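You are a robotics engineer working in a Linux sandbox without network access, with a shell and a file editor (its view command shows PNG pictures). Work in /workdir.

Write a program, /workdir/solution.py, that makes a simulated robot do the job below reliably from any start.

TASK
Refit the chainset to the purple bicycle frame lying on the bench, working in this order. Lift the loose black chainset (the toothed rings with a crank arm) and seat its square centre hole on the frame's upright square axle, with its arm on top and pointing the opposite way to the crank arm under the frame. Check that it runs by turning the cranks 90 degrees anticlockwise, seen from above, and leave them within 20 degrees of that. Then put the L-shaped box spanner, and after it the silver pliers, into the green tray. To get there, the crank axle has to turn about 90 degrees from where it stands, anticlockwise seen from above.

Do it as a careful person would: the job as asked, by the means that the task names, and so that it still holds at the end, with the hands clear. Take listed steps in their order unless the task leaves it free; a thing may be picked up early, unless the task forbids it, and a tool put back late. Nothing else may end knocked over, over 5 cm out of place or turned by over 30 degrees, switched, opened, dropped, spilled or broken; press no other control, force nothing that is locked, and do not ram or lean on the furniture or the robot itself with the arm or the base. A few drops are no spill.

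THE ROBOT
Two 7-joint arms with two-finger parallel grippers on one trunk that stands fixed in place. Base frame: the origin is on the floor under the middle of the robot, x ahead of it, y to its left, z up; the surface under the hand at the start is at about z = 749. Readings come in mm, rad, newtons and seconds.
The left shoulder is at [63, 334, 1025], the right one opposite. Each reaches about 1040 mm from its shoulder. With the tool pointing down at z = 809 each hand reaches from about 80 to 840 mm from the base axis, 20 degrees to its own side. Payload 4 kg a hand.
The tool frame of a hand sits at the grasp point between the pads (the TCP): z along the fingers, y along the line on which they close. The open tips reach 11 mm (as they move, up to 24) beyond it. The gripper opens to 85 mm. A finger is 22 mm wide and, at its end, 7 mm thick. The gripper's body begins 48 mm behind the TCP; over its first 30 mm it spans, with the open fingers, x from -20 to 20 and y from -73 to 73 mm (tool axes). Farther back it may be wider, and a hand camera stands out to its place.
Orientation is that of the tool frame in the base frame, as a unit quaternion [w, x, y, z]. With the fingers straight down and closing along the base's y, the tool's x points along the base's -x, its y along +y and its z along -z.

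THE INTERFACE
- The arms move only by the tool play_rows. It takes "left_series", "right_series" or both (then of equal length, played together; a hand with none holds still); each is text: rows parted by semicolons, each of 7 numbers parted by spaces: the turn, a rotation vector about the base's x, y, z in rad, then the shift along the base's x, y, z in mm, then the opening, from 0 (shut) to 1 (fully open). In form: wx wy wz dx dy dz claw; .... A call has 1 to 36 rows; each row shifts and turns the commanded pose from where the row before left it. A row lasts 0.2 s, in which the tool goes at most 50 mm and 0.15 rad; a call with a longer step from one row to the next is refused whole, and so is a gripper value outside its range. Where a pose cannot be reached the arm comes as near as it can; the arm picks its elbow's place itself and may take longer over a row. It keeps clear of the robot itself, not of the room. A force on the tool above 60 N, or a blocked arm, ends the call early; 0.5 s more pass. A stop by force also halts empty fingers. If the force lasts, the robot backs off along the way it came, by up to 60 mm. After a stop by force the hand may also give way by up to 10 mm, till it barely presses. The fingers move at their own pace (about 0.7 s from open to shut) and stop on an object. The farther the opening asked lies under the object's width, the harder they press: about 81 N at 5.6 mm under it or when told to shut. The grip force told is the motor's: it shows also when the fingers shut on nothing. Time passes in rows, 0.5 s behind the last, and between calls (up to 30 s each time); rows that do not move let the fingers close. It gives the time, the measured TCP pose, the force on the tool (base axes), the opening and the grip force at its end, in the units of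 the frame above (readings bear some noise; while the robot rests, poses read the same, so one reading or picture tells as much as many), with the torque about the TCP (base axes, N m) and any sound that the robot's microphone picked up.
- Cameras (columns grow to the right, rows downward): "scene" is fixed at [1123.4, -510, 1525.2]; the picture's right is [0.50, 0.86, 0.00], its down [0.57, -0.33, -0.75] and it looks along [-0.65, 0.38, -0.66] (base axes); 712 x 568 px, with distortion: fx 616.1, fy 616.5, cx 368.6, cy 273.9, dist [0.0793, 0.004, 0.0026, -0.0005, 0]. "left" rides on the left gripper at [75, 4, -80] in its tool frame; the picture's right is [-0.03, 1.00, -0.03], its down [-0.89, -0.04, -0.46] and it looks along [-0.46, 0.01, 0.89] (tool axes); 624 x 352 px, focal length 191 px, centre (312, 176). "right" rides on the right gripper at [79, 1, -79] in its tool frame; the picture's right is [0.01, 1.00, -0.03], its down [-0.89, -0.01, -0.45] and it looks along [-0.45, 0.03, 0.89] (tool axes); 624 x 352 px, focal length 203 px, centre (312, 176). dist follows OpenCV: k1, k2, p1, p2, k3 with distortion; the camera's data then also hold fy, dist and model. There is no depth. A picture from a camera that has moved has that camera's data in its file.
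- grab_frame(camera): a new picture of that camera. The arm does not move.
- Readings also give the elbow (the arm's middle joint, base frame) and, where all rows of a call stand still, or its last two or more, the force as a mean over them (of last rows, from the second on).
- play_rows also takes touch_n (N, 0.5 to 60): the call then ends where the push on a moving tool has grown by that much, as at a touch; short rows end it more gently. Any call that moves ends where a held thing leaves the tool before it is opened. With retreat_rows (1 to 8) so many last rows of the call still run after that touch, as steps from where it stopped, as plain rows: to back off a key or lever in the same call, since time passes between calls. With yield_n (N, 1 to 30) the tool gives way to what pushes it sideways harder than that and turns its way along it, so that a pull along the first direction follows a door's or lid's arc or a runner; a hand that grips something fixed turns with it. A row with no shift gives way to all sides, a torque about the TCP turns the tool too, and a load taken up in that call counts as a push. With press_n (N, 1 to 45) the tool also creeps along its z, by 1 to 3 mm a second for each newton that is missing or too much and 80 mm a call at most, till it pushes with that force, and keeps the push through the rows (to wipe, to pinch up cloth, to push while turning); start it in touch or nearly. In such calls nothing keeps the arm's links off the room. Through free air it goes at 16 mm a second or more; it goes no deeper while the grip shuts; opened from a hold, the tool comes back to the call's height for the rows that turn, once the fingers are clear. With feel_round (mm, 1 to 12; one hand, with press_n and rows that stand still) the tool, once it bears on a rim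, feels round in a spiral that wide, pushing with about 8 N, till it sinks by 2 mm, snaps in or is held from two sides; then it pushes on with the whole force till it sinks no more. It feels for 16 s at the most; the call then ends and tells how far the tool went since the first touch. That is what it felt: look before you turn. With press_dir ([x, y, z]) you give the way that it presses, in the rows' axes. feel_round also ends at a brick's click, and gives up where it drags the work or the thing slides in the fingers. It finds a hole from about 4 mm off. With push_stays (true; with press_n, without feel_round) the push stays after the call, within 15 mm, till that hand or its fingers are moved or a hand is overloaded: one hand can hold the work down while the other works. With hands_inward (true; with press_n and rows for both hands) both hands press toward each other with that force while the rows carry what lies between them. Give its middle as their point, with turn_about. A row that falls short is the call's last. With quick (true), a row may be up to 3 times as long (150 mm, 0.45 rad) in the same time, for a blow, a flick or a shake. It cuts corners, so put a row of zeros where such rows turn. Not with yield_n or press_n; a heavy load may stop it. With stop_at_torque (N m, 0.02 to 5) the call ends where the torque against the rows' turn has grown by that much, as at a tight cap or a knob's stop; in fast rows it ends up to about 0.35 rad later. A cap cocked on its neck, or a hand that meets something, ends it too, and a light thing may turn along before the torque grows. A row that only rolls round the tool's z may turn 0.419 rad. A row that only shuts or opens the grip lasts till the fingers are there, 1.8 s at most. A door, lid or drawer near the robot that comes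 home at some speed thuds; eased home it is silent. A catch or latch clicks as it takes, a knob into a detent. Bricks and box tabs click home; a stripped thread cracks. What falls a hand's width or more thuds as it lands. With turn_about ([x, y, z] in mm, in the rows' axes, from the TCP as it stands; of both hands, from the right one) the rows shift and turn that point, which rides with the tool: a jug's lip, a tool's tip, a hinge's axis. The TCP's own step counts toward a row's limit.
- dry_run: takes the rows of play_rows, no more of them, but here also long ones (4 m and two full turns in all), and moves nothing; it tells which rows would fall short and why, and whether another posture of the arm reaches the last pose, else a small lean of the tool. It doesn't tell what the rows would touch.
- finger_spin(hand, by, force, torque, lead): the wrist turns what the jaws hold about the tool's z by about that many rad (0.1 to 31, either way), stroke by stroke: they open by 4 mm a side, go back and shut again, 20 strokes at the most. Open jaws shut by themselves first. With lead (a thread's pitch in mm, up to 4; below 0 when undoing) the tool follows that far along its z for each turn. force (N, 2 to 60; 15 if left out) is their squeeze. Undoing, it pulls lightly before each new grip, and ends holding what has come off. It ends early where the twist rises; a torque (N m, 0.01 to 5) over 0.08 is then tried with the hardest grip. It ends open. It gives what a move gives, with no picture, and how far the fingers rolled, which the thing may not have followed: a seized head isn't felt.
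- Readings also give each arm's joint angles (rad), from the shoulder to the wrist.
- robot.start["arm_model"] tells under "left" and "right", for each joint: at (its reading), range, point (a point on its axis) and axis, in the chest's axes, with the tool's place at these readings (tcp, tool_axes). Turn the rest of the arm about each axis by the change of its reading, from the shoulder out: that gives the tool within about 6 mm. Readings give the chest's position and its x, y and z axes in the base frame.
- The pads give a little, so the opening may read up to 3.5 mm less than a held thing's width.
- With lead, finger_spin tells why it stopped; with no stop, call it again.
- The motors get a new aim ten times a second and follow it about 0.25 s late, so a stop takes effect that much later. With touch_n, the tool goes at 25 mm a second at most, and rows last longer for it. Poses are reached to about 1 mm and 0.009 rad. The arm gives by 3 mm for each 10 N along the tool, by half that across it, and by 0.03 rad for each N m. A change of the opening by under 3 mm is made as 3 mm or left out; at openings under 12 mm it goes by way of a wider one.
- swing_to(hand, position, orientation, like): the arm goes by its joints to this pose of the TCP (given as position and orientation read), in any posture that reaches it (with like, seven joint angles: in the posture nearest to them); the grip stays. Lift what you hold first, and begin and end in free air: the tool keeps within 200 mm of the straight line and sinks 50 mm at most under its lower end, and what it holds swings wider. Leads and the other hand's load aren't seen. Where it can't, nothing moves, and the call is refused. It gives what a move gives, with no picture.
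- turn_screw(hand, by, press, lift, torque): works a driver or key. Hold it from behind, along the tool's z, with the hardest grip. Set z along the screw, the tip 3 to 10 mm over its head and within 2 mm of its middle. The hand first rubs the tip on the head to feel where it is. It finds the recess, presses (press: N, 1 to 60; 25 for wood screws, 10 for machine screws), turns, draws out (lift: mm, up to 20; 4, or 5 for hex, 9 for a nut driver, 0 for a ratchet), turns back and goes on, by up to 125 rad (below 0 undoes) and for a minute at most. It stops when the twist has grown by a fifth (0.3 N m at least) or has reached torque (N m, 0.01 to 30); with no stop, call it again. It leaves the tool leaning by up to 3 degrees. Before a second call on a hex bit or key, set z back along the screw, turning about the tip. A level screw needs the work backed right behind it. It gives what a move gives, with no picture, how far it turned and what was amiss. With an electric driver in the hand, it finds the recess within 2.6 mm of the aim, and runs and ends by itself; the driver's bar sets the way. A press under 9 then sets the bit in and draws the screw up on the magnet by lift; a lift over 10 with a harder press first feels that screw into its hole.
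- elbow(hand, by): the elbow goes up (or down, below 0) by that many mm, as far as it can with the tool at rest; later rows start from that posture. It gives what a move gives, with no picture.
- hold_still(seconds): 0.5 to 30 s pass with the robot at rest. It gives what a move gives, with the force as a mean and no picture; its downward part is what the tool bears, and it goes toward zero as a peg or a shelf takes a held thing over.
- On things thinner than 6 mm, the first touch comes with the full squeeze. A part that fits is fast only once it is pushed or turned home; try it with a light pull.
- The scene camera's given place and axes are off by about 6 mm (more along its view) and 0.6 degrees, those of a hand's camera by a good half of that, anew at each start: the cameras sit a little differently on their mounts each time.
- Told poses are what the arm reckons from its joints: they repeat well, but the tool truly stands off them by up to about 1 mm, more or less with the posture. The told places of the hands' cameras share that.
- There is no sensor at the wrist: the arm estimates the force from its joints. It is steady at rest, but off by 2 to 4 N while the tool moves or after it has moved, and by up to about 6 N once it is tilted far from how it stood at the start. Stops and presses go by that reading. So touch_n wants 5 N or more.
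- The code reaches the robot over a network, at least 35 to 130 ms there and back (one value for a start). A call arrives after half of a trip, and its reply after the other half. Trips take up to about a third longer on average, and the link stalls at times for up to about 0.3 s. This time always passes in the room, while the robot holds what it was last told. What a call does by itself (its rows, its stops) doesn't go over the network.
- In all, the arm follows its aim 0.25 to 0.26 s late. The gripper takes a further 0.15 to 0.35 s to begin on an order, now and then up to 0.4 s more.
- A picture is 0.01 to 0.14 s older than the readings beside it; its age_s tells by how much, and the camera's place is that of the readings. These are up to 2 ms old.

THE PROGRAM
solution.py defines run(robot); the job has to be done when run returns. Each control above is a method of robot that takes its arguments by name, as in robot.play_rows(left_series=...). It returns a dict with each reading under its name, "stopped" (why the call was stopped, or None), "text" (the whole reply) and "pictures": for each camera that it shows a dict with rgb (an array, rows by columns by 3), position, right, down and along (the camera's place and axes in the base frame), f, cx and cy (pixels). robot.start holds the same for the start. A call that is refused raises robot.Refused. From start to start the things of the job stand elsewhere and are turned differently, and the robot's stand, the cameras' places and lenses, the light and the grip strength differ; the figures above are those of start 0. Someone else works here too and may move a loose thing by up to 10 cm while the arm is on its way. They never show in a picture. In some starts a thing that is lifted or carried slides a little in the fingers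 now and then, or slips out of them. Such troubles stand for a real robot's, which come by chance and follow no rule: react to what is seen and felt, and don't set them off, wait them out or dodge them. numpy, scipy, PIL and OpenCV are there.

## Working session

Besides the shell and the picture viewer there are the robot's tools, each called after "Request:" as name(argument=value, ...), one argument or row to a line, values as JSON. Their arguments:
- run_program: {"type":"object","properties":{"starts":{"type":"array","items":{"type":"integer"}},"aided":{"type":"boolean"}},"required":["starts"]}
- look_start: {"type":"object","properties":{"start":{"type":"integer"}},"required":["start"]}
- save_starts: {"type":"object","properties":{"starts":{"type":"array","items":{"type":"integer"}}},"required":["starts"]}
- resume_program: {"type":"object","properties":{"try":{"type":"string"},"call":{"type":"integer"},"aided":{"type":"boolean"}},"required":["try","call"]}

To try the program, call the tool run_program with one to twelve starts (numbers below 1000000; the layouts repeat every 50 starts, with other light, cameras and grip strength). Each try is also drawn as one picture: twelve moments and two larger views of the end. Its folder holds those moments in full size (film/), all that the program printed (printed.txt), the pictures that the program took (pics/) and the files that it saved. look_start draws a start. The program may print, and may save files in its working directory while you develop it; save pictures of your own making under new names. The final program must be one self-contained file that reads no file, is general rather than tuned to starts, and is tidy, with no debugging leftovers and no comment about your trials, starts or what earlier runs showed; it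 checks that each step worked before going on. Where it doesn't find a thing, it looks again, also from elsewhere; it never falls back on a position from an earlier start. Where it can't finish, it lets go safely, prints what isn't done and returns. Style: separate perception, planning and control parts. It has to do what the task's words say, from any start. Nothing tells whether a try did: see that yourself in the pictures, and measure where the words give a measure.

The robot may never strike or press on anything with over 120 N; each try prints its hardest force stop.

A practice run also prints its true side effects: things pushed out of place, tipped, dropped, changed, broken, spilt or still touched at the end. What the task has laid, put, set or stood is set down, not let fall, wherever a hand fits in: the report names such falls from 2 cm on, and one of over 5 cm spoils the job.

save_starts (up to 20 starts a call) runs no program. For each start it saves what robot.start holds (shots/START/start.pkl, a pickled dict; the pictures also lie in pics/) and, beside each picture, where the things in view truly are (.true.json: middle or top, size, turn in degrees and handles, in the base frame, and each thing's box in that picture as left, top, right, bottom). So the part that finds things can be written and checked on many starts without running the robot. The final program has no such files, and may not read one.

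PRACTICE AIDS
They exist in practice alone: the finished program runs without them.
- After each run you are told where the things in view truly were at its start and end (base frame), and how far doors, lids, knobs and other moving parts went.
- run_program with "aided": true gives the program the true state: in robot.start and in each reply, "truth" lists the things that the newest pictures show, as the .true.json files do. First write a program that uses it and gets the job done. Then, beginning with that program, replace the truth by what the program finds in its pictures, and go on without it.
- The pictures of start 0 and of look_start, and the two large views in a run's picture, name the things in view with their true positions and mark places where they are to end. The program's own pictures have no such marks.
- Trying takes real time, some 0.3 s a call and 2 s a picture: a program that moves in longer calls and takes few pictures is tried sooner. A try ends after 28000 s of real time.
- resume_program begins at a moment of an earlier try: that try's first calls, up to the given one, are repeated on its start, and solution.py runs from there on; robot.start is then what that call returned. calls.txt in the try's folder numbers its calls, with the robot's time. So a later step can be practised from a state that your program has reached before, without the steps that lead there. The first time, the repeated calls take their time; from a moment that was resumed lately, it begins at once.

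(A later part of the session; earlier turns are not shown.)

```bash
cd /workdir && cat src/f_job.py
```

```text
# ======================================================================================
# The job
# ======================================================================================

TRIES = 12
QUARTER_TURN = 92.0
CARRY_LOW, CARRY_HIGH = 115.0, 290.0
HANDOVER_COST = 40.0
OVER_AXLE = 62.0
ENGAGED = HUB_DEPTH - 9.0


def station(side, x, y, z, heading, tilt):
    return side, Pose([x, y, z], tool_axes(heading, tilt))


# Where the hands wait, and the places from which they look for things.
REST = dict([station("left", 500, 560, 1150, 0, 0), station("right", 500, -560, 1150, 0, 0)])
REST_POSTURE = (-0.45, 0.45, 0.0, 1.0, 0.0, 1.7, 0.45)
FRAME_STATIONS = [station("left", 600, 240, 1130, -90, 27), station("left", 620, 100, 1120, -40, 27),
                  station("left", 620, 300, 1120, 0, 27)]
CHAINSET_STATIONS = [station("left", 570, -60, 1100, -75, 27), station("left", 560, 40, 1130, -20, 20),
                     station("right", 600, -300, 1120, 0, 20), station("right", 480, -250, 1120, 0, 0)]
TRAY_STATIONS = [("left", REST["left"]), station("left", 540, 280, 1150, 0, 0),
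                 station("left", 450, 200, 1150, -70, 0), station("left", 450, 450, 1150, 80, 0)]
TOOL_STATIONS = [("right", REST["right"]), station("left", 500, 150, 1120, 0, 0),
                 station("right", 450, -250, 1060, 0, 0), station("right", 620, -400, 1080, 0, 20),
                 station("right", 400, -600, 1060, -90, 0), station("right", 450, -100, 1080, 90, 0),
                 station("left", 420, 420, 1080, 90, 0), station("left", 620, 100, 1120, -20, 20)]


class Job:
    """The steps of the task, and what is known so far about where things are."""

    def __init__(self, robot):
        readings = dict(robot.start)
        self.hands = {side: Hand(robot, side, readings) for side in SHOULDERS}
        self.bench = BENCH_GUESS
        self.frame = self.seat = self.cranks = self.tray = None
        self.first_yaw = None
        self.found, self.stowed = {}, {}
        self.holds_blocked = Counter()
        self.tool_lifted = False

    # ---- Getting about

    def obstacles(self):
        parts = [np.empty((0, 4))]
        if self.frame:
            parts.append(placed(FRAME_BODY, self.frame))
        if self.seat:
            parts.append(placed(LOWER_CRANK_BODY, (self.cranks or self.seat) @ HALF_TURN))
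        if self.cranks:
            parts.append(placed(CHAINSET_BODY, self.cranks))
        return np.vstack(parts)

    def on_bench(self):
        """Points that are known to be on the bench."""
        return np.array([pose.at_height(self.bench).p for pose in (self.frame, self.tray, *self.found.values())])

    def route(self, side, start, goal, body, heights):
        route = plan_route(side, start, goal, body, self.obstacles(), self.bench + np.array(heights))
        if route is None:
            raise Setback("there is no clear way for the hand")
        return route

    def travel(self, hand, goal):
        """Take an empty hand to a pose round the obstacles, once the other one is out of its way."""
        for other in self.hands.values():
            if other is not hand and goal is not REST[hand.side]:
                self.travel(other, REST[other.side])
                self.straighten(other)
        if goal is not REST[hand.side] or not hand.pose.is_near(goal, 8, 3):
            heights = [CARRY_LOW, CARRY_HIGH] if hand.pose.is_near(goal, 150, 180) else [CARRY_HIGH]
            hand.move(*self.route(hand.side, hand.pose, goal, HAND_BODY, heights))

    def search(self, name, stations, see, enough=0.0):
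        """Look from one station after another until the thing is seen well enough."""
        def look_from(side, pose):
            self.travel(self.hands[side], pose)
            return see(self.hands[side].look())

        sighting = best_of(filter(None, itertools.starmap(look_from, stations)), enough)
        if not sighting:
            raise Setback(f"the {name} cannot be seen from anywhere")
        return sighting

    def put_back(self, hand):
        """Set the load down where it came from or, failing that, on whatever lies below."""
        above = hand.taken_from.shifted(40 * UP)
        try:
            hand.move(*[drawn_in(hand.side, pose.at_height(self.bench + CARRY_HIGH))
                        for pose in (hand.pose, above)], above, pace=25.0)
            hand.touch_down(hand.taken_from, 12)
        except Setback:
            if hand.is_holding:
                hand.touch_down(hand.pose.at_height(self.bench + 25), 12)

    def let_go(self):
        """Put back whatever is held, and lift the open hands clear."""
        for hand in self.hands.values():
            with contextlib.suppress(Setback):
                hand.set_gap(hand.gap)
                if hand.is_holding and hand.taken_from:
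                    self.put_back(hand)
            with contextlib.suppress(Setback):
                if hand.gap < FULLY_OPEN:
                    hand.release()
            with contextlib.suppress(Setback):
                self.straighten(hand)

    def straighten(self, hand):
        """Swing an arm that is contorted, or rests with its elbow inward, to its resting posture."""
        if hand.is_contorted or hand.pose.is_near(REST[hand.side], 8, 3) and abs(hand.reading("elbow")[1]) < 370:
            with contextlib.suppress(Setback):
                hand.rise(max(self.bench + CARRY_HIGH + 40 - hand.pose.p[2], 0.0))
            if hand.pose.p[2] > self.bench + CARRY_HIGH - 20:
                hand.swing(REST[hand.side], REST_POSTURE)

    def get_ready(self):
        for side in ("right", "left"):
            self.hands[side].unwind()
        self.hands["right"].swing(REST["right"], REST_POSTURE)

    def withdraw(self):
        for side, hand in self.hands.items():
            self.travel(hand, REST[side])

    # ---- The chainset

    def measure_axle(self, hand, axes):
        """Find the axle with the hand held as it will be for seating, and true up the camera."""
        heading, views = bearing(axes[:, 0]), []
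        for pose in axle_viewpoints(hand.side, Pose(self.frame.p, axes)):
            self.travel(hand, pose)
            views.append(hand.look())
        axle = see_axle(views, self.frame)
        if not axle:
            self.frame = None
            raise Setback("the axle is not where the frame was seen")

        # An error in the camera's place turns with the hand, while the axle stays put.
        first = refine(views[-1:], AXLE, axle.pose, (0, 1), (2, 1.5))
        self.move_seat(first @ HALF_TURN)
        for angle in (90, -90, 60, -60, 45, -45):
            if reaches(hand.side, turned_about(hand.pose, first.p, angle)):
                upright = drawn_in(hand.side, Pose(first.p + 80 * UP, tool_axes(heading + angle / 2, 25)))
                hand.move(upright, turned_about(hand.pose, first.p, angle))
                second = locate([hand.look()], AXLE, first, (20, 20), 0.7, [0], (0, 1), 1)
                _note("second", angle, second)
                if credible(second, 0.45):
                    shift = np.linalg.pinv(about_z(-angle) - np.eye(3)) @ (second.pose.p - first.p)
                    hand.true_up(shift)
                    self.move_seat(second.pose.shifted(shift) @ HALF_TURN)
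                hand.move(upright)
                break
        if self.first_yaw is None:
            self.first_yaw = self.seat.yaw

    def move_seat(self, seat):
        self.seat, self.frame = seat, Pose(seat.p, self.frame.R)
        self.bench = seat.p[2] - AXLE_HEIGHT

    def choose_hub_grip(self, poses, carried):
        choice = plan_hub_grip(poses, placed(FRAME_BODY, self.frame), carried)
        if choice is None:
            raise Setback("the chainset is out of reach")
        return self.hands[choice[0]], choice[1]

    def sight_hub(self, hand, grip, chainset):
        """Take a last look from just above the hub."""
        self.travel(hand, chainset.shifted(45 * UP) @ grip)
        seen = see_chainset_closely(hand.look(), CHAINSET_SEATED if self.cranks else CHAINSET_NEAR, chainset)
        if not seen or not seen.pose.is_near(chainset, 35, 20) or not reaches(hand.side, seen.pose @ grip):
            raise Setback("the chainset is no longer where it was seen")
        return seen.pose

    def grasp_hub(self, hand, grip, chainset):
        hand.move(chainset.shifted(30 * UP) @ grip)
        hand.grasp(chainset @ grip, HUB_WIDTH + 17, (HUB_WIDTH - 3, HUB_WIDTH + 3), HUB_GRIP_LIFT)

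    def grasp_on_axle(self, poses):
        """Take hold of the chainset where it sits on the axle, whose place trues up the camera."""
        hand, grip = self.choose_hub_grip(poses, carried=False)
        chainset = self.sight_hub(hand, grip, self.cranks)
        if not hand.camera_error.any():
            hand.true_up(self.seat.p - chainset.p)
            chainset = Pose(self.seat.p, chainset.R)
        self.move_seat(Pose(chainset.p, self.seat.R).at_height(self.seat.p[2]))
        self.cranks = Pose(self.seat.p, about_z(chainset.yaw))
        self.grasp_hub(hand, grip, self.cranks.at_height(chainset.p[2]))
        return hand, grip

    def held_chainset(self, hand, grip, model):
        """Where the chainset in the hand is, by the camera."""
        seen = hand.is_holding and see_chainset_closely(hand.look(), model, hand.pose @ grip.inverse())
        if not seen:
            raise Setback("the chainset is no longer in the fingers as it was taken")
        return seen.pose

    def is_on_axle(self, chainset, proud, aside=6.0):
        offset = chainset.p - self.seat.p
        return np.hypot(*offset[:2]) < aside and -aside < offset[2] < proud and chainset.slope < 6

    def lift_chainset(self, chainset):
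        """Measure the axle, then take the chainset by its hub and lift it higher than that."""
        seat = self.seat or self.frame @ Pose([0, 0, 0], about_z(88))
        hand, grip = self.choose_hub_grip([chainset, seat], carried=True)
        self.measure_axle(hand, (seat @ grip).R)
        if not self.seat.is_near(seat, 60, 12):
            raise Setback("the axle stands so that the chainset needs another grip")
        chainset = self.sight_hub(hand, grip, chainset)
        self.grasp_hub(hand, grip, chainset)
        hand.taken_from = hand.pose

        # The height that the fingers have felt is truer than the one that the camera gave.
        rise = (hand.pose.p - (chainset @ grip).p) * UP
        hand.true_up(rise)
        self.move_seat(self.seat.shifted(rise))

        lifted = hand.pose.shifted(40 * UP)
        clear = lifted.shifted(plan_sidestep(chainset.shifted(40 * UP), placed(FRAME_BODY, self.frame)))
        height = max((self.seat.shifted(OVER_AXLE * UP) @ grip).p[2], clear.p[2])
        hand.move(hand.pose.shifted(10 * UP), lifted, clear, drawn_in(hand.side, clear.at_height(height)), pace=25.0)
        return hand, grip

    def bring_over_axle(self, hand, grip):
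        """Carry the chainset across, higher if it is tipping in the jaws; returns the grip as it is now."""
        chainset = self.held_chainset(hand, grip, CHAINSET_NEAR)
        grip = chainset.inverse() @ hand.pose
        above = self.seat.shifted((OVER_AXLE + 50 * ramp(chainset.slope, 2, 8)) * UP)
        hand.move(*[drawn_in(hand.side, pose @ grip) for pose in (chainset.at_height(above.p[2]), above)], pace=25.0)
        return self.held_chainset(hand, grip, CHAINSET_NEAR).inverse() @ hand.pose

    def lower_onto_axle(self, hand, grip):
        """Line the hole up with the axle by eye and slide it down; returns the grip as it is now."""
        for attempt in range(3):
            for height in (52, 40):
                hand.move(self.seat.shifted(height * UP) @ grip, pace=12.0)
                grip = self.held_chainset(hand, grip, CHAINSET_NEAR).inverse() @ hand.pose
            hand.follow(interpolate(hand.side, [hand.pose, self.seat.shifted(36 * UP) @ grip], 12.0))
            hand.touch_down(self.seat.shifted(2 * UP) @ grip, 8, beyond=8)
            if attempt and not self.is_on_axle(hand.pose @ grip.inverse(), ENGAGED):
                hand.press_down(15, 2, feel_round=4)
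            if self.is_on_axle(hand.pose @ grip.inverse(), ENGAGED):
                self.cranks, hand.taken_from = self.seat, None
                return grip
            lifted = hand.pose.at_height((self.seat.shifted(52 * UP) @ grip).p[2])
            if hand.follow(interpolate(hand.side, [hand.pose, lifted], 4.0), touch_n=32):
                hand.taken_from = None
                raise Setback("the chainset is caught on the axle")
        raise Setback("the chainset does not go down onto the axle")

    def press_home(self, hand, grip):
        for _ in range(2):
            hand.press_down(44, 3)
            hand.press_down(6, 2)
            if "snap" in hand.sounds:
                break
        chainset = self.held_chainset(hand, grip, CHAINSET_SEATED)
        _note("seated", hand.sounds, chainset.p - self.seat.p)
        if not self.is_on_axle(chainset, 4):
            raise Setback("the chainset is not home on the axle")
        self.cranks = Pose(self.seat.p, about_z(chainset.yaw))
        hand.set_gap(HUB_WIDTH + 16)
        if "snap" not in hand.sounds and not hand.resists_pull():
            raise Setback("the chainset is still loose on the axle")
        hand.release()

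    def fit_chainset(self):
        self.frame = self.frame or self.search("frame", FRAME_STATIONS, see_frame).pose
        chainset = self.search("chainset", CHAINSET_STATIONS, lambda view: see_chainset(view, self.bench), 0.75).pose
        if self.seat and self.is_on_axle(chainset, HUB_DEPTH, aside=20):
            self.cranks = Pose(self.seat.p, about_z(chainset.yaw))
            self.press_home(*self.grasp_on_axle([self.cranks]))
        else:
            self.cranks = None
            self.found.setdefault("chainset", chainset)
            hand, grip = self.lift_chainset(chainset)
            grip = self.bring_over_axle(hand, grip)
            self.press_home(hand, self.lower_onto_axle(hand, grip))

    def turn_cranks(self):
        def arc(pose):
            angle = wrap(self.first_yaw + QUARTER_TURN - self.cranks.yaw)
            return [turned_about(pose, self.seat.p, part * angle) for part in np.linspace(0, 1, 25)]

        hand, _ = self.grasp_on_axle(arc(self.cranks)[::8])
        start = hand.pose
        hand.follow(arc(start))
        self.cranks = turned_about(self.cranks, self.seat.p, wrap(hand.pose.yaw - start.yaw))
        hand.release()
        seen = see_chainset_closely(hand.look(), CHAINSET_SEATED, self.cranks)
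        if not seen or not self.is_on_axle(seen.pose, 8, aside=20):
            raise Setback("the chainset is not seen on the axle after the turn")
        self.cranks = Pose(self.seat.p, about_z(seen.pose.yaw))
        _note("turned", wrap(self.cranks.yaw - self.first_yaw), seen.pose.p - self.seat.p)
        if abs(wrap(self.cranks.yaw - self.first_yaw - QUARTER_TURN)) > 8:
            raise Setback("the cranks did not follow the hand all the way")

    # ---- The tools

    def find_tray(self):
        """Find the tray, and measure its place from nearly straight above."""
        def see(view):
            return see_tray(view.behind(self.obstacles(), 8), self.bench)

        x, y, _ = (self.tray or self.search("tray", TRAY_STATIONS, see).pose).p
        above = station("left", np.clip(x, 420, 540), np.clip(y + 60, 0, 560), 1130, 0, 0)
        self.tray = self.search("tray", [above, *TRAY_STATIONS], see).pose

    def picks(self, tool, sighting):
        """The ways to take a tool, leaning only if need be, and elsewhere along it after a blocked grasp."""
        holds = [hold for hold in np.roll(tool.holds, -self.holds_blocked[tool.name])
                 if not lies_in(self.tray, sighting)
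                 or has_finger_room(self.tray, sighting.pose, hold, self.stowed.values())]
        ways = (possible_picks(hold, sighting.pose, self.obstacles(), tilt) for tilt in (0, 15) for hold in holds)
        return next(filter(None, ways), [])

    def neighbours(self, tool):
        """Where the other tool lies in the tray or, if it isn't there yet, where it may go."""
        other = SILVER_PLIERS if tool is BOX_SPANNER else BOX_SPANNER
        if other.name in self.stowed:
            return [(0.0, placed(self.stowed[other.name], self.tray))]
        return places_to_keep_free(other, self.tray, self.obstacles())

    def plan_transfer(self, tool, sighting, load):
        """Choose the hand, the grip and the place; no place means that the other hand takes over."""
        picks = self.picks(tool, sighting)
        if not picks:
            raise Setback(f"no hand can get at the {tool.name}")
        obstacles, neighbours, options = self.obstacles(), self.neighbours(tool), []
        for side, grip in itertools.product(SHOULDERS, tool_grips(picks[0][2].p[0])):
            cost, place = plan_tray_place(side, load, sighting.pose.yaw, grip, self.tray, obstacles, neighbours)
            options += [(cost + pick_cost, side, grip, place) for pick_cost, picker, pick in picks
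                        if picker == side and pick.is_near(grip, 1, 1)]
            options += [(cost + pick_cost + HANDOVER_COST, picker, pick, None)
                        for pick_cost, picker, pick in picks if picker != side]
        if not cheapest_first(options):
            raise Setback("no hand can get into the tray")
        return cheapest_first(options)[0][1:]

    def plan_handover(self, load, hand, grip):
        """Look for a bare patch of bench that both hands reach."""
        on_bench = self.on_bench()
        middle = on_bench[1:].mean(axis=0)
        self.travel(hand, drawn_in(hand.side, Pose(middle + [15, 0, 330], tool_axes(0))))
        clutter = see_clutter(hand.look(), middle)
        place = plan_handover_place(hand.side, grip, load, on_bench, clutter, self.obstacles())
        if place is None:
            raise Setback("there is no bare place that both hands reach")
        return place

    def grasp_tool(self, tool, sighting, hand, grip):
        width = max(width_at(model, grip.p[0]) for model in (sighting.shape, tool.shapes[0]))
        hand.move(sighting.pose.shifted(45 * UP) @ grip)
        try:
            hand.grasp(sighting.pose @ grip, min(width + 26, FULLY_OPEN), (6, width + 17), 3.5)
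        except Obstructed:
            self.holds_blocked[tool.name] += 1
            raise
        hand.taken_from, self.tool_lifted = hand.pose, True

    def take_tool(self, tool, sighting, hand, grip):
        """Take a last look from above the tool, follow it if it has been moved, and grasp it."""
        for height in (60, 120, 75):
            if not reaches_down_to(hand.side, sighting.pose @ grip):
                break
            above = drawn_in(hand.side, sighting.pose.shifted(height * UP) @ grip)
            self.travel(hand, tool_viewpoint(hand.side, above, self.obstacles()))
            seen = see_tool_closely(hand.look(scale=0.5), tool, sighting.pose)
            if seen and seen.pose.is_near(sighting.pose, 25, 12):
                self.grasp_tool(tool, seen, hand, grip)
                return
            sighting = seen or sighting
        raise Setback(f"the {tool.name} cannot be found again from close by")

    def carry(self, hand, sighting, goal, body):
        by_tray = beyond_rim(self.tray, sighting).min() < EDGE_MARGIN
        lift = plan_lift(hand.side, hand.pose, self.frame.R[:, 0], self.on_bench(), by_tray)
        hand.move(*lift, *self.route(hand.side, lift[-1], goal, body, [CARRY_LOW, CARRY_HIGH]), pace=30.0)

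    def lay_down(self, hand, grip, place):
        hand.move(place.shifted(55 * UP) @ grip, pace=20.0)
        touched = hand.touch_down(place @ grip, 8)
        if not touched or hand.pose.p[2] > (place @ grip).p[2] + TRAY_HEIGHT - 8:
            raise Setback("the tool did not come down where it should")
        self.tool_lifted = False
        hand.release()

    def transfer(self, tool, sighting):
        """Move a tool into the tray, or to where the other hand can; returns how it lies there."""
        load = tool_body(tool.squeezed or sighting.shape)
        side, grip, place = self.plan_transfer(tool, sighting, load)
        hand, into_tray = self.hands[side], place is not None
        place = place or self.plan_handover(load, hand, grip)
        self.take_tool(on_green(tool) if lies_in(self.tray, sighting) else tool, sighting, hand, grip)
        self.carry(hand, sighting, place.shifted(HOVER * UP) @ grip, loaded_hand(load, grip))
        if into_tray:
            tray = see_tray_closely(hand.look(), self.tray)
            if not tray or not tray.pose.is_near(self.tray, 20, 6):
                raise Setback("the tray is no longer where it was seen")
            place, self.tray = tray.pose @ self.tray.inverse() @ place, tray.pose
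        self.lay_down(hand, grip, place)
        return see_tool_closely(hand.look(scale=0.5), on_green(tool) if into_tray else tool, place)

    def spot_tool(self, tool, view):
        """The tool on the bench or in the tray. The tray is left out from afar, where its rim resembles a tool."""
        stowed = [placed(body, self.tray) for body in self.stowed.values()]
        view = view.behind(np.vstack([self.obstacles(), *stowed]), 9)
        if np.hypot(*(view.origin - self.tray.p)[:2]) > 320:
            view.hide([self.tray.apply(TRAY_CORNERS)])
        seen = see_tool(view, tool, self.bench)
        if seen and not lies_in(self.tray, seen) and self.picks(tool, seen):
            return seen
        return see_tool_in_tray(view, tool, self.tray)

    def stow(self, tool):
        """Get a tool into the tray. One that fell in is taken up and set down, if the fingers fit."""
        self.find_tray()
        sighting = None
        for _ in range(4):
            sighting = sighting or self.search(tool.name, TOOL_STATIONS, functools.partial(self.spot_tool, tool))
            fell, self.tool_lifted = self.tool_lifted, False
            if lies_in(self.tray, sighting) and not (fell and self.picks(tool, sighting)):
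                self.stowed[tool.name] = placed(tool_body(sighting.shape), self.tray.inverse() @ sighting.pose)
                return
            self.found.setdefault(tool.name, sighting.pose)
            sighting = self.transfer(tool, sighting)
        raise Setback(f"the {tool.name} did not stay in the tray")

    # ---- The whole

    def carry_out(self, step):
        for _ in range(TRIES):
            try:
                step()
                return True
            except Setback as setback:
                print(f"Setback: {setback}")
                self.let_go()
        return False


def run(robot):
    job = Job(robot)
    steps = [("getting the arms ready", job.get_ready),
             ("seating the chainset", job.fit_chainset),
             ("turning the cranks", job.turn_cranks),
             ("putting the box spanner into the tray", lambda: job.stow(BOX_SPANNER)),
             ("putting the pliers into the tray", lambda: job.stow(SILVER_PLIERS))]
    while steps and job.carry_out(steps[0][1]):
        print(f"Done: {steps.pop(0)[0]}")
    for name, _ in steps:
        print(f"NOT done: {name}")
    job.carry_out(job.withdraw)
```

```bash
cd /workdir && cat src/a_geometry.py src/b_shapes.py
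```

```text
"""Refit a chainset to a bicycle frame, give the cranks a quarter turn and put two tools away.

The parts of this file: geometry, shapes, perception, planning, control and the job itself.
Lengths are in mm and angles in degrees, in the robot's base frame unless said otherwise.
"""
import contextlib
import copy
import functools
import itertools
from collections import Counter, namedtuple

import cv2
import numpy as np
from scipy.ndimage import map_coordinates
from scipy.spatial import ConvexHull
from scipy.spatial.distance import cdist
from scipy.spatial.transform import Rotation

# ======================================================================================
# Geometry
# ======================================================================================

UP = np.array([0.0, 0.0, 1.0])


def wrap(angle):
    return (angle + 180.0) % 360.0 - 180.0


def direction(angle):
    return np.array([np.cos(np.radians(angle)), np.sin(np.radians(angle)), 0.0])


def bearing(vector):
    return float(np.degrees(np.arctan2(vector[1], vector[0])))


def rotation(vector):
    """The matrix of a rotation vector given in rad."""
    return Rotation.from_rotvec(vector).as_matrix()


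def about_z(angle):
    c, s, _ = direction(angle)
    return np.array([[c, -s, 0.0], [s, c, 0.0], [0.0, 0.0, 1.0]])


def tool_axes(heading, tilt=0.0):
    """Fingers down with the camera's side toward `heading`, leaning that way by `tilt`."""
    c, s, _ = direction(tilt)
    return about_z(heading) @ np.array([[c, 0.0, s], [0.0, -1.0, 0.0], [s, 0.0, -c]])


class Pose:
    """A place and a set of axes."""

    def __init__(self, position, axes=None):
        self.p = np.array(position, float)
        self.R = np.eye(3) if axes is None else axes

    def __matmul__(self, other):
        return Pose(self.p + self.R @ other.p, self.R @ other.R)

    def inverse(self):
        return Pose(-self.R.T @ self.p, self.R.T)

    def apply(self, points):
        return np.asarray(points, float) @ self.R.T + self.p

    def shifted(self, shift):
        return Pose(self.p + shift, self.R)

    def at_height(self, z):
        return Pose([self.p[0], self.p[1], z], self.R)

    def turn_to(self, other):
        """The rotation vector, in rad, that takes these axes to the other's."""
        return Rotation.from_matrix(other.R @ self.R.T).as_rotvec()

    def is_near(self, other, distance, angle):
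        return (np.linalg.norm(other.p - self.p) <= distance
                and np.degrees(np.linalg.norm(self.turn_to(other))) <= angle)

    @property
    def yaw(self):
        return bearing(self.R[:, 0])

    @property
    def slope(self):
        return float(np.degrees(np.arccos(np.clip(abs(self.R[2, 2]), 0.0, 1.0))))


HALF_TURN = Pose([0.0, 0.0, 0.0], about_z(180))


# ======================================================================================
# Shapes: what the things look like from above, each in its own frame
# ======================================================================================

# A stretch of outline: points, and normals that point to the side where `channel` is higher.
# An edge that is not `signed` may have either side brighter, as on polished steel.
Edge = namedtuple("Edge", "points normals channel signed")
# A shape's parts are edges. Where less than `least_shown` of one is in view, the lack scores as `unseen`.
# A plain shape, which much else resembles, has a `weight` under 1 and so has to fit better.
Shape = namedtuple("Shape", "parts reach least_shown unseen weight")


def circle(radius, z, angles, centre=(0.0, 0.0)):
    normals = np.array([direction(a) for a in angles])
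    return normals * radius + [centre[0], centre[1], z], normals


def line(corners, spacing):
    """Even samples along a polyline of (x, y, z, ...) rows, with normals to its right."""
    corners = np.array(corners, float)
    steps = np.diff(corners[:, :2], axis=0)
    marks = np.r_[0.0, np.cumsum(np.linalg.norm(steps, axis=1))]
    count = max(1, round(marks[-1] / spacing))
    along = (np.arange(count) + 0.5) * marks[-1] / count
    samples = np.stack([np.interp(along, marks, column) for column in corners.T], axis=1)
    normals = [direction(bearing(steps[k - 1]) - 90.0) for k in np.searchsorted(marks, along)]
    return samples, np.array(normals)


def joined(*outlines):
    return tuple(np.vstack(arrays) for arrays in zip(*outlines))


def tube(spine, spacing):
    """Both sides of a tube whose spine is a list of (x, y, z, radius)."""
    samples, normals = line(spine, spacing)
    return joined(*[(samples[:, :3] + side * normals * samples[:, 3:], side * normals)
                    for side in (1, -1)])


def rectangle(half_x, half_y, z, corner, spacing):
    sides = []
    for angle, out, half in zip((0, 90, 180, 270), (half_x, half_y) * 2, (half_y, half_x) * 2):
        side = line([(out, corner - half, z), (out, half - corner, z)], spacing)
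        sides.append([array @ about_z(angle).T for array in side])
    return joined(*sides)


def mirrored(outline):
    return tuple(array * [1, -1, 1] for array in outline)


def darker(outline):
    return Edge(outline[0], outline[1], "light", True)


def richer(outline, channel):
    return Edge(outline[0], -outline[1], channel, True)


def steel(outline):
    return richer(outline, "cool")


def either(outline):
    return Edge(outline[0], outline[1], "light", False)


def together(*edges):
    return Edge(*joined(*[edge[:2] for edge in edges]), *edges[0][2:])


def balls(*spines):
    """Spheres, as rows of (x, y, z, radius), that fill tubes with these spines."""
    return np.vstack([np.linspace(a, b, 2 + int(np.linalg.norm(np.subtract(a, b)) / 14))
                      for spine in spines for a, b in zip(spine, spine[1:])])


def placed(spheres, pose):
    return np.c_[pose.apply(spheres[:, :3]), spheres[:, 3]]


def shape(least_shown=0.45, weight=1.0, **parts):
    reach = max(np.linalg.norm(edge.points[:, :2], axis=1).max() for edge in parts.values())
    return Shape(parts, reach, least_shown, 0.0, weight)


# The frame, from the middle of the axle's top. The x axis points away from the bench's edge.
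AXLE_HEIGHT = 190.0
FRAME_TUBES = {
    "down": [(30, -9, -77, 18), (125, -48, -77, 28), (400, -167, -77, 28)],
    "link": [(20, 18, -80, 15), (176, 145, -80, 15)],
    "seat": [(286, -80, -77, 18), (310, 50, -77, 20), (301, 180, -77, 20)],
    "upper_stay": [(30, 68, -60, 11), (-5, 125, -58, 12), (-31, 200, -55, 12), (-83, 385, -55, 10)],
}
FRAME_EXTRAS = [
    [(30, 68, -110, 12), (-25, 170, -140, 12), (-70, 300, -165, 12), (-108, 430, -180, 14)],
    [(176, 145, -62, 12), (-85, 445, -55, 14), (-140, 496, -42, 22), (-208, 532, -50, 28)],
    [(-150, 490, -42, 22), (-200, 495, -45, 26), (-204, 452, -62, 26)],
    [(-7, 337, -39, 6), (-30, 490, -35, 6), (-100, 545, -35, 6), (-172, 528, -37, 14)],
    [(0, 0, -170, 24), (0, 0, -20, 24)],
]
FRAME = shape(**{name: richer(tube(spine, 14), "purple") for name, spine in FRAME_TUBES.items()})
FRAME_BODY = balls(*FRAME_TUBES.values(), *FRAME_EXTRAS)

# The axle's square end, and the crank under the frame, whose arm is a little askew to the flat that faces x.
AXLE = shape(end=together(darker(rectangle(4.0, 4.0, 0, 0.8, 0.9)), richer(rectangle(5.75, 5.75, 0, 1.2, 1.3), "light")),
             cup=either(circle(22.5, -35.1, range(0, 360, 12))))
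LOWER_CRANK_SIDES = tube([(60, 4.7, -151, 13), (146, 11.5, -149, 10.5)], 5)
LOWER_CRANK = shape(0.9, shade=darker(LOWER_CRANK_SIDES), hue=steel(LOWER_CRANK_SIDES))
LOWER_CRANK_BODY = balls([(0, 0, -158, 18), (163, 13, -153, 15)])

# The chainset, from the middle of the hub's top, with x along its arm.
HUB_WIDTH = 36.0
HUB_DEPTH = 33.0
RING_FACE_DEPTH = 9.0
RING_RADIUS = 101.3
CRANK_ARM = [(102, 0, 5, 13.5), (128, 0, 8, 12.6), (156, 0, 10, 11.5)]
CRANK_LENGTH = 170.0
STUD_ANGLES = (59.2, 131.2, 203.2, 275.2)


def studs(pitch_radius, z, radius):
    return joined(*[circle(radius, z, range(0, 360, 45), pitch_radius * direction(angle))
                    for angle in STUD_ANGLES])


GAP_ANGLES = [a for a in range(20, 335, 4) if min(abs(a - s) for s in STUD_ANGLES) > 6]
RING = shape(guard=darker(circle(RING_RADIUS, -11.0, range(16, 345, 4))),
             gap=richer(circle(92.4, -15.6, GAP_ANGLES), "light"))
BOLTS = richer(studs(87.2, -7.15, 3.57), "light")
RIVETS = richer(studs(48.1, -11.2, 2.28), "light")
CHAINSET_FAR = shape(**RING.parts, bolts=BOLTS, rivets=RIVETS, arm=darker(joined(
    tube(CRANK_ARM, 4), circle(15.0, 12, range(-110, 111, 20), (CRANK_LENGTH, 0)))))
CLOSE_PARTS = {"ring": together(*RING.parts.values()), "studs": together(BOLTS, RIVETS)}
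CHAINSET_NEAR = shape(0.25, **CLOSE_PARTS, hole=either(rectangle(6.13, 6.13, 0, 1.2, 1.0)))
CHAINSET_SEATED = shape(0.25, **CLOSE_PARTS, bore=darker(rectangle(4.0, 4.0, -1.5, 0.8, 0.9)))
CHAINSET_BODY = balls([(0, 0, -15, 18), (CRANK_LENGTH, 0, 5, 16)],
                      [(*(91 * direction(a))[:2], -15, 11) for a in range(0, 361, 15)],
                      [(*(55 * direction(a))[:2], -20, 14) for a in range(0, 361, 30)])

# The tray and the tools, from the surface that they lie on, with x along them.
TRAY_HALF = np.array([170.0, 85.0])
TRAY_HEIGHT = 40.0
TRAY_FLOOR = 3.0
TRAY_WALL = 6.0
TRAY_CORNERS = np.array(list(itertools.product((-1, 1), (-1, 1), (0, 1)))) * (np.r_[TRAY_HALF, TRAY_HEIGHT] + 4)
TRAY = shape(rim=richer(rectangle(*TRAY_HALF, TRAY_HEIGHT - 2, 12, 7), "green"))
LONG_SIDES = tube([(end * (TRAY_HALF[0] - 20), 0, TRAY_HEIGHT - 2, TRAY_HALF[1]) for end in (-1, 1)], 5)
TRAY_NEAR = shape(0.3, hue=richer(LONG_SIDES, "green"), shade=darker(LONG_SIDES))

PLIERS_HANDLE = tube([(-126, 16.4, 5, 4.5), (-110, 18.2, 5, 4.5), (-92, 17.9, 5, 4.5),
                      (-72, 13.8, 5, 4.5), (-50, 7.5, 5, 4.5)], 6)
PLIERS_NECK = line([(-13, 5, 5), (-31, 7, 5), (-50, 12, 5)], 5)
PLIERS_JAW = line([(62, 6.5, 8), (58, 9.5, 8), (46.5, 14.3, 8), (31, 17.6, 8), (16, 16.9, 8),
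                   (2, 12.2, 8), (-5, 11, 8), (-10, 6.5, 8)], 4)
PLIERS_PIVOT = np.array([3.0, 0.0, 0.0])


def pliers(opened):
    """The pliers with their joint opened by so many degrees more than in the outlines."""
    def swung(outline, angle):
        return (outline[0] - PLIERS_PIVOT) @ about_z(angle).T + PLIERS_PIVOT, outline[1] @ about_z(angle).T

    handle, jaw = swung(joined(PLIERS_HANDLE, PLIERS_NECK), -opened / 2), swung(PLIERS_JAW, opened / 2)
    return shape(left=steel(handle), right=steel(mirrored(handle)), head=steel(joined(jaw, mirrored(jaw))))


PLIERS_ON_EDGE = shape(weight=0.84, sides=steel(tube([(-126, 0, 18, 6.4), (-25, 0, 18, 5.2), (60, 0, 18, 6)], 6)),
                       tip=steel(line([(62, -3, 18), (62, 3, 18)], 2)),
                       butt=steel(line([(-128, 4, 18), (-128, -4, 18)], 2)))
PLIERS_FLAT = [pliers(opened) for opened in sorted(range(-6, 34, 3), key=abs)]

SPANNER_OUTLINES = {
    "shaft": tube([(-58, 0, 15, 7), (80, 0, 15, 7)], 7),
    "socket": joined(tube([(88, 0, 15, 10.5), (112, 0, 15, 10.5)], 5),
                     line([(116, -7, 15), (116, 7, 15)], 3)),
    "bend": tube([(-60, 0, 16, 7), (-68, 2, 16, 7), (-75, 7, 16, 7), (-78, 15, 16, 7),
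                  (-79, 30, 17, 7)], 5),
    "leg": joined(tube([(-79, 34, 18, 9.5), (-79, 48, 18, 9.5)], 4),
                  line([(-73, 52, 18), (-85, 52, 18)], 3)),
}
SPANNER = shape(**{name: steel(part) for name, part in SPANNER_OUTLINES.items()})
SPANNER_FLIPPED = shape(**{name: steel(mirrored(part)) for name, part in SPANNER_OUTLINES.items()})
SPANNER_LEG_UP = [shape(weight=0.92, shaft=steel(tube([(-58, 0, 11, 7), (80, 0, 11, 7)], 7)),
                        socket=SPANNER.parts["socket"], leg=steel(circle(11.5, 52, range(60, 301, 20), (-83, lean))),
                        mouth=darker(circle(7.5, 52, range(0, 360, 30), (-83, lean)))) for lean in (18, -18)]

# `holds` are the places along a tool where the fingers may take it; it balances at the first.
# `squeezed` is the shape that it takes in the fingers, if it doesn't stay as it lay.
Tool = namedtuple("Tool", "name shapes holds squeezed")
BOX_SPANNER = Tool("box spanner", [SPANNER, SPANNER_FLIPPED, *SPANNER_LEG_UP], (0.0, 30.0, -25.0), None)
SILVER_PLIERS = Tool("pliers", PLIERS_FLAT + [PLIERS_ON_EDGE], (-20.0, 3.0, -42.0), PLIERS_FLAT[0])


def on_green(tool):
    """A tool as it looks on the tray's floor."""
    def paled(model):
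        return model._replace(parts={name: edge._replace(channel="pale") if edge.channel == "cool" else edge
                                     for name, edge in model.parts.items()})

    return tool._replace(shapes=[paled(model) for model in tool.shapes])


def outline_points(model):
    return np.vstack([edge.points for edge in model.parts.values()])


def width_at(model, hold):
    x, y, _ = outline_points(model).T
    return 2 * np.abs(y[np.abs(x - hold) < 12]).max()


def tool_body(model):
    points = outline_points(model)[::3]
    return np.c_[points, np.full(len(points), 4.0)]


# The hand, a little open, in the tool frame: fingers, wrist, camera and the camera's bracket.
FINGERTIPS = np.array([(0, 23, 10, 12), (0, -23, 10, 12)], float)
HAND_BODY = np.vstack([FINGERTIPS] + [
    [(0, side * 26, -12, 14), (0, side * 38, -38, 22), (0, side * 42, -66, 26),
     (55, side * 25, -170, 28)] for side in (1, -1)] + [
    [(0, 0, z, 47) for z in range(-95, -320, -30)], [(70, 0, -85, 25), (50, 0, -120, 25)]])


def fingertip_reach(opening):
    """How far the fingertips stand beyond the TCP; they swing forward as they close."""
    return np.sqrt(57.15 ** 2 - (opening / 2 - 5.3) ** 2) - 33.15


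def gripper_blocks(opening):
    """Convex blocks, as corner points in the tool frame, that cover the gripper."""
    half, tip = opening / 2, fingertip_reach(opening)
    sections = [[(14, half - 2, half + 12, tip + 2), (14, half - 2, half + 14, tip - 42)],
                [(16, half - 2, half + 20, tip - 40), (21, half - 6, half + 32, tip - 66)],
                [(21, half - 6, half + 32, tip - 64), (21, 0, 70, -100)],
                [(34, 0, 40, -62), (38, 0, 42, -90)]]
    return [np.array([(sx * x, side * y, z) for x, inner, outer, z in block
                      for sx in (1, -1) for y in (inner, outer)])
            for block in sections for side in (1, -1)]
```

```bash
cd /workdir && cat src/c_perception.py
```

```text
# ======================================================================================
# Perception
# ======================================================================================

Sighting = namedtuple("Sighting", "pose score shape")
SLIDE = (0, 1, 5)
SLIDE_AND_RISE = (0, 1, 2, 5)
ALL_WAYS = (0, 1, 2, 3, 4, 5)
BENCH_GUESS = 749.0
CERTAIN = 0.92


def ramp(values, low, high):
    return np.clip((values - low) / (high - low), 0.0, 1.0)


def colour_channels(rgb):
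    """Brightness and hues, scaled so that a clear edge is a step of about 1 or more."""
    red, green, blue = cv2.split(cv2.GaussianBlur(rgb, (0, 0), 0.8))
    total = red + green + blue + 30.0
    return {"light": np.sqrt(cv2.GaussianBlur(rgb.mean(axis=2), (0, 0), 0.6) + 4.0),
            "purple": 3.0 * ramp((blue - green) / total, 0.02, 0.09),
            "green": 3.0 * ramp((green - red) / total, 0.04, 0.11),
            "pale": 15.0 * (red - green) / total + 0.5 * np.sqrt(red + 4.0),
            "cool": 30.0 * (blue - np.maximum(red, green)) / total}


class View:
    """One picture with its camera's geometry and a mask of what is not hidden in it."""

    def __init__(self, picture, correction=(0.0, 0.0, 0.0), scale=1.0):
        self.origin = np.array(picture["position"], float) + correction
        self.axes = np.array([picture["right"], picture["down"], picture["along"]], float)
        self.focal = scale * np.array([picture["f"], picture.get("fy", picture["f"])], float)
        self.centre = scale * (np.array([picture["cx"], picture["cy"]], float) + 0.5) - 0.5
        self.distortion = picture.get("dist")
        self.channels = colour_channels(cv2.resize(np.asarray(picture["rgb"], np.float32), None, fx=scale, fy=scale,
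                                                   interpolation=cv2.INTER_AREA))
        self.clear = np.zeros(self.channels["light"].shape, np.uint8)
        self.clear[2:-2, 2:-2] = 1

    def project(self, points):
        local = (np.asarray(points, float) - self.origin) @ self.axes.T
        flat = local[..., :2] / np.maximum(local[..., 2:], 1.0)
        if self.distortion is not None:
            k1, k2, p1, p2 = self.distortion[:4]
            x, y = flat[..., :1], flat[..., 1:]
            r2 = x * x + y * y
            flat = flat * (1 + k1 * r2 + k2 * r2 ** 2 + 2 * (p1 * y + p2 * x)) + r2 * [p2, p1]
        return np.clip(flat * self.focal + self.centre, -1e4, 1e4)

    def hide(self, blocks):
        """Mask out what lies behind these convex blocks."""
        for corners in blocks:
            corners = corners[(corners - self.origin) @ self.axes[2] > 5.0]
            if len(corners) > 2:
                hull = cv2.convexHull(np.round(self.project(corners)).astype(np.int32))
                cv2.fillConvexPoly(self.clear, hull, 0)

    def behind(self, spheres, margin):
        """A copy of this view that leaves out what these spheres cover."""
        view = copy.copy(self)
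        view.clear = self.clear.copy()
        disc = np.array([direction(angle) for angle in range(0, 360, 30)]) @ self.axes
        view.hide(sphere[:3] + (sphere[3] + margin) * disc for sphere in spheres)
        return view

    def sample(self, channel, pixels, order=1):
        return map_coordinates(self.channels[channel], [pixels[..., 1], pixels[..., 0]],
                               order=order, mode="nearest")

    def shows(self, pixels):
        return map_coordinates(self.clear, [pixels[..., 1], pixels[..., 0]], order=0) > 0

    def trace(self, edge, pose):
        """Where an edge falls in the picture, and its unit normals there."""
        points, normals = pose.apply(edge.points), edge.normals @ pose.R.T
        pixels = self.project(points)
        along = self.project(points + np.cross(pose.R[:, 2], normals)) - pixels
        across = along[:, ::-1] * [1, -1] / (np.linalg.norm(along, axis=1, keepdims=True) + 1e-9)
        outward = ((self.project(points + normals) - pixels) * across).sum(axis=1, keepdims=True)
        return pixels, np.where(outward < 0, -across, across)


def plane_grid(xs, ys):
    return np.stack(np.meshgrid(xs, ys, [0.0], indexing="ij"), axis=-1)[:, :, 0]


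def edge_directions(gradient, signed, softness):
    """Gradients (complex) cut to about unit length; unsigned ones have their angle doubled."""
    size = np.abs(gradient) + 1e-9
    return (gradient / size) ** (1 if signed else 2) * size / np.hypot(size, softness)


def edge_field(views, grid, channel, signed):
    """Edge directions on a flat grid of points, averaged over the views that show them."""
    total, count = 0.0, 0.0
    for view in views:
        pixels = view.project(grid)
        plan = cv2.GaussianBlur(view.sample(channel, pixels), (0, 0), 0.8)
        shown = cv2.erode(view.shows(pixels).astype(np.uint8), np.ones((3, 3), np.uint8))
        along_x, along_y = np.gradient(plan)
        total = total + shown * edge_directions(along_x + 1j * along_y, signed, 0.15)
        count = count + shown
    return (total / np.maximum(count, 1.0)).astype(np.complex64)


def scan(views, model, plane, half_size, step, yaws, count=1):
    """The poses in a patch of a plane at which the model's outline fits the views best."""
    margin = int(model.reach / step) + 2
    cells = [2 * int(half / step) + 1 for half in half_size]
    xs, ys = [(np.arange(n + 2 * margin) - n // 2 - margin) * step for n in cells]
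    grid, fields, responses = plane_grid(xs, ys), {}, {}

    def response(edge, z, angle):
        layer = (edge.channel, edge.signed, 4 * step * round(z / (4 * step)))
        sector = round(angle * (1 if edge.signed else 2) / 22.5) % 16
        if layer not in fields:
            fields[layer] = edge_field(views, plane.apply(grid + layer[2] * UP), *layer[:2])
        if (layer, sector) not in responses:
            c, s, _ = 100 * direction(22.5 * sector)
            responses[layer, sector] = (c * fields[layer].real + s * fields[layer].imag).astype(np.int8)
        return responses[layer, sector]

    best, best_yaw = np.full(cells, -np.inf), np.zeros(cells)
    for yaw in yaws:
        score = np.zeros(cells, np.int16)
        for edge in model.parts.values():
            offsets = np.round(edge.points @ about_z(yaw).T / step).astype(int) + margin
            angles = np.degrees(np.arctan2(edge.normals[:, 1], edge.normals[:, 0])) + yaw
            for (i, j, _), z, angle in zip(offsets.tolist(), edge.points[:, 2].tolist(), angles.tolist()):
                score += response(edge, z, angle)[i:i + cells[0], j:j + cells[1]]
        best_yaw[score > best] = yaw
        best = np.maximum(best, score)

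    poses = []
    for _ in range(count):
        i, j = np.unravel_index(best.argmax(), best.shape)
        poses.append(plane @ Pose([xs[i + margin], ys[j + margin], 0.0], about_z(best_yaw[i, j])))
        best[max(i - 15, 0):i + 16, max(j - 15, 0):j + 16] = -np.inf
    return poses


def edge_offsets(view, edge, pixels, normals, reach):
    """For each outline point: how many pixels away the picture's edge lies, and its weight."""
    steps = np.arange(-reach - 0.5, reach + 0.6, 0.25)
    profile = view.sample(edge.channel, pixels[:, None] + normals[:, None] * steps[:, None], order=2)
    slope, steps = profile[:, 4:] - profile[:, :-4], steps[2:-2]
    slope = slope if edge.signed else np.abs(slope)
    peak = (slope * (1 - 0.4 * (steps / (reach + 1)) ** 2)).argmax(axis=1)
    near = np.abs(np.arange(len(steps)) - peak[:, None]) <= 3
    peak = np.where(near, slope, -np.inf).argmax(axis=1)
    inside = (peak > 0) & (peak < len(steps) - 1)
    peak = np.clip(peak, 1, len(steps) - 2)
    before, top, after = (slope[np.arange(len(peak)), peak + k] for k in (-1, 0, 1))
    fine = np.clip(0.5 * (before - after) / np.minimum(before - 2 * top + after, -1e-6), -1, 1)
    offsets = steps[peak] + 0.25 * fine
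    shown = view.shows(pixels) & view.shows(pixels + normals * offsets[:, None])
    return offsets, ramp(top, 0.08, 0.4) * inside * shown


def refine(views, model, pose, freedoms, reaches):
    """Move the pose until the outline lies on the edges, looking ever fewer pixels aside."""
    freedoms = list(freedoms)
    units = np.array([1.0, 1.0, 1.0] + [1.0 / model.reach] * 3)
    for reach in reaches:
        slopes, offsets, weights = [], [], []
        for view, edge in itertools.product(views, model.parts.values()):
            pixels, normals = view.trace(edge, pose)
            offset, weight = edge_offsets(view, edge, pixels, normals, reach)
            points = pose.apply(edge.points)
            moved = [view.project(points + twist[:3] + np.cross(twist[3:], points - pose.p))
                     for twist in np.diag(units)[freedoms]]
            slopes.append(((np.array(moved) - pixels) * normals).sum(axis=2).T)
            offsets.append(offset)
            weights.append(weight)
        slopes, offsets, weights = np.vstack(slopes), np.hstack(offsets), np.hstack(weights)
        change = np.zeros(len(freedoms))
        for tolerance in reach * np.array([0.6, 0.4, 0.25, 0.18, 0.18]):
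            trust = weights / (1 + ((offsets - slopes @ change) / tolerance) ** 2)
            normal = slopes.T @ (slopes * trust[:, None]) + 0.02 * np.eye(len(freedoms))
            change = np.linalg.solve(normal, slopes.T @ (trust * offsets))
        twist = np.zeros(6)
        twist[freedoms] = change * units[freedoms]
        pose = Pose(pose.p + twist[:3], rotation(twist[3:]) @ pose.R)
    return pose


def part_scores(views, model, pose):
    """For each part of the model, how well the views bear it out: 0 not at all, 1 fully."""
    scores = {}
    for name, edge in model.parts.items():
        total, shown_count = 0.0, 0.0
        for view in views:
            pixels, normals = view.trace(edge, pose)
            spots = pixels + normals * np.array([-0.6, 0.0, 0.6])[:, None, None]
            across, along = [view.sample(edge.channel, spots + way) - view.sample(edge.channel, spots - way)
                             for way in (normals, normals[:, ::-1] * [1, -1])]
            match = edge_directions(across + 1j * along, edge.signed, 0.3).real.max(axis=0)
            shown = view.shows(pixels)
            total += match[shown].sum()
            shown_count += shown.sum()
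        lack = max(model.least_shown * len(edge.points) - shown_count, 0.0)
        scores[name] = (total + lack * model.unseen) / (shown_count + lack)
    return scores


def judge(views, model, pose):
    """A sighting scores well only if every part of the model is borne out."""
    scores = list(part_scores(views, model, pose).values())
    return Sighting(pose, model.weight * (0.6 * np.mean(scores) + 0.4 * min(scores)), model)


def best_of(sightings, enough=np.inf):
    """The best of the sightings, or the first that is good enough."""
    best = None
    for sighting in sightings:
        if best is None or sighting.score > best.score:
            best = sighting
        if best.score >= enough:
            break
    return best


def locate(views, model, plane, half_size, step, yaws, freedoms, count=3):
    poses = scan(views, model, plane, half_size, step, yaws, count)
    return best_of(judge(views, model, refine(views, model, pose, freedoms, (4, 3, 2, 2)))
                   for pose in poses)


def locate_anywhere(view, model, height, step, yaws, freedoms, count=3):
    """Search all of the bench that the arms can reach and that the view may show."""
    middle = np.clip(view.origin[1], -250.0, 250.0)
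    return locate([view], model, Pose([560.0, middle, height]), (360, 560), step, yaws, freedoms, count)


def credible(sighting, least):
    return sighting if sighting.score >= least else None


def see_frame(view):
    height = BENCH_GUESS + AXLE_HEIGHT
    return credible(locate_anywhere(view, FRAME, height, 4, range(0, 360, 2), SLIDE_AND_RISE, 2), 0.3)


def judge_lower_crank(views, pose):
    """The crank under the frame is often hidden, so only the two best views count."""
    scores = sorted(judge([view], LOWER_CRANK, pose).score for view in views)
    return Sighting(pose, np.mean(scores[-2:]), LOWER_CRANK)


def see_axle(views, frame):
    """The top of the axle. Its turn is told best by the lower crank, which lies along one of its flats."""
    square = best_of(locate(views, AXLE, frame.shifted(rise * UP), (24, 24), 0.7, range(0, 90, 5),
                            SLIDE_AND_RISE, 1) for rise in range(-30, 31, 6))
    below = [view.behind(placed(FRAME_BODY, Pose(square.pose.p, frame.R)), 3) for view in views]
    crank = best_of(judge_lower_crank(below, square.pose @ Pose([0, 0, 0], about_z(flat + aside)))
                    for flat in range(0, 360, 90) for aside in np.arange(-12, 12.5, 0.5))
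    return credible(square, 0.5) and credible(crank, 0.5)


def settle_chainset(view, model, guess, yaws):
    """Fit the ring, then its turn; if it doesn't fit as guessed, try it leaning every way."""
    def fit(pose, freedoms):
        pose = refine([view], RING, pose, freedoms, (8, 6, 4, 3, 2))
        pose = scan([view], model, pose, (4, 4), 1.3, yaws)[0]
        return judge([view], model, refine([view], model, pose, ALL_WAYS, (3, 2, 2, 1.5, 1.5)))

    sighting = fit(guess, (0, 1, 2))
    for lean in (0.25, 0.5):
        if sighting.score < 0.75:
            sighting = best_of([sighting] + [fit(guess @ Pose([0, 0, 0], rotation(lean * direction(way))), range(5))
                                             for way in range(0, 360, 60)])
    return sighting


def see_chainset(view, bench):
    rings = [locate_anywhere(view, RING, bench + HUB_DEPTH + rise, 3, [0], (0, 1, 2), 2)
             for rise in range(-10, 171, 15)]
    sightings = []
    while rings and len(sightings) < 3 and not any(sighting.score > 0.75 for sighting in sightings):
        guess = best_of(rings).pose
        sightings.append(settle_chainset(view, CHAINSET_FAR, guess, np.arange(0, 360, 1.5)))
        rings = [ring for ring in rings if not ring.pose.is_near(guess, 40, 180)]
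    return credible(best_of(sightings), 0.55)


def see_chainset_closely(view, model, expected):
    """The chainset's pose to a fraction of a millimetre, from just above its hub.

    If it isn't just where expected, it is sought higher and lower, and dipping as it may in the jaws.
    """
    def fit(pose):
        return judge([view], model, refine([view], model, pose, ALL_WAYS, (4, 3, 2, 2, 1.5, 1.5)))

    sighting = fit(expected)
    guesses = {(rise, 0) for rise in range(-24, 25, 3)} | set(itertools.product((0, -3, -6), range(-3, 31, 3)))
    for rise, dip in sorted(guesses, key=lambda guess: abs(guess[0]) + abs(guess[1])):
        if part_scores([view], model, sighting.pose)["studs"] > 0.9:
            return credible(sighting, 0.45)
        guess = Pose(expected.p + rise * UP, rotation(-np.radians(dip) * view.axes[0]) @ expected.R)
        sighting = best_of([sighting, fit(scan([view], model, guess, (24, 24), 1.2, np.arange(-9, 10, 1.5))[0])])
    return credible(sighting, 0.55)


def see_tray(view, bench):
    return credible(locate_anywhere(view, TRAY, bench, 3, range(0, 180, 2), SLIDE, 1), 0.5)


def see_tray_closely(view, known):
    """The tray from just above it, where its long sides show but its ends may not."""
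    pose, score, model = locate([view], TRAY_NEAR, known, (0, 120), 2, range(-30, 31), SLIDE, 1)
    lengthwise = pose.R[:, 0] * (pose.R[:, 0] @ (known.p - pose.p))
    return credible(Sighting(pose.shifted(lengthwise), score, model), 0.3)


def see_tool(view, tool, bench):
    sightings = (locate_anywhere(view, model, bench, 2, range(0, 360, 3), SLIDE, 4) for model in tool.shapes)
    return credible(best_of(sightings, CERTAIN), 0.68)


def see_tool_in_tray(view, tool, tray):
    sightings = (locate([view], model, tray.shifted(TRAY_FLOOR * UP), TRAY_HALF, 2, range(0, 360, 3), SLIDE)
                 for model in on_green(tool).shapes)
    return credible(best_of(sightings, CERTAIN), 0.7)


def see_tool_closely(view, tool, expected):
    """The tool on the surface where it is expected; an end of it may be out of the picture."""
    sightings = (locate([view], model._replace(unseen=0.45), expected, (110, 110), 2, range(-45, 46, 3), freedoms, 2)
                 for model in tool.shapes for freedoms in (SLIDE, SLIDE_AND_RISE))
    pose, score, model = best_of(sightings, CERTAIN)
    ray = pose.p - view.origin
    return credible(Sighting(pose.shifted(ray * (expected.p[2] - pose.p[2]) / ray[2]), score, model), 0.55)


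def see_clutter(view, middle):
    """Spheres on all that is hidden, dark or of another hue, on the bench round a bare middle."""
    grid = plane_grid(np.arange(-240, 241, 3), np.arange(-390, 391, 3)) + middle + 8 * UP
    pixels = view.project(grid)
    hue, light = (cv2.GaussianBlur(view.sample(channel, pixels), (0, 0), 1.0) for channel in ("cool", "light"))
    bare = np.median(hue[np.linalg.norm(grid - middle, axis=2) < 110])
    dark = light < 0.82 * cv2.morphologyEx(light, cv2.MORPH_CLOSE, np.ones((13, 13), np.uint8))
    odd = dark | (hue > bare + 0.55) | (view.sample("green", pixels) > 1.5) | ~view.shows(pixels)
    spots = np.unique(12 * np.round(grid[odd] / 12), axis=0)
    return np.c_[spots, np.full(len(spots), 6.0)]
```

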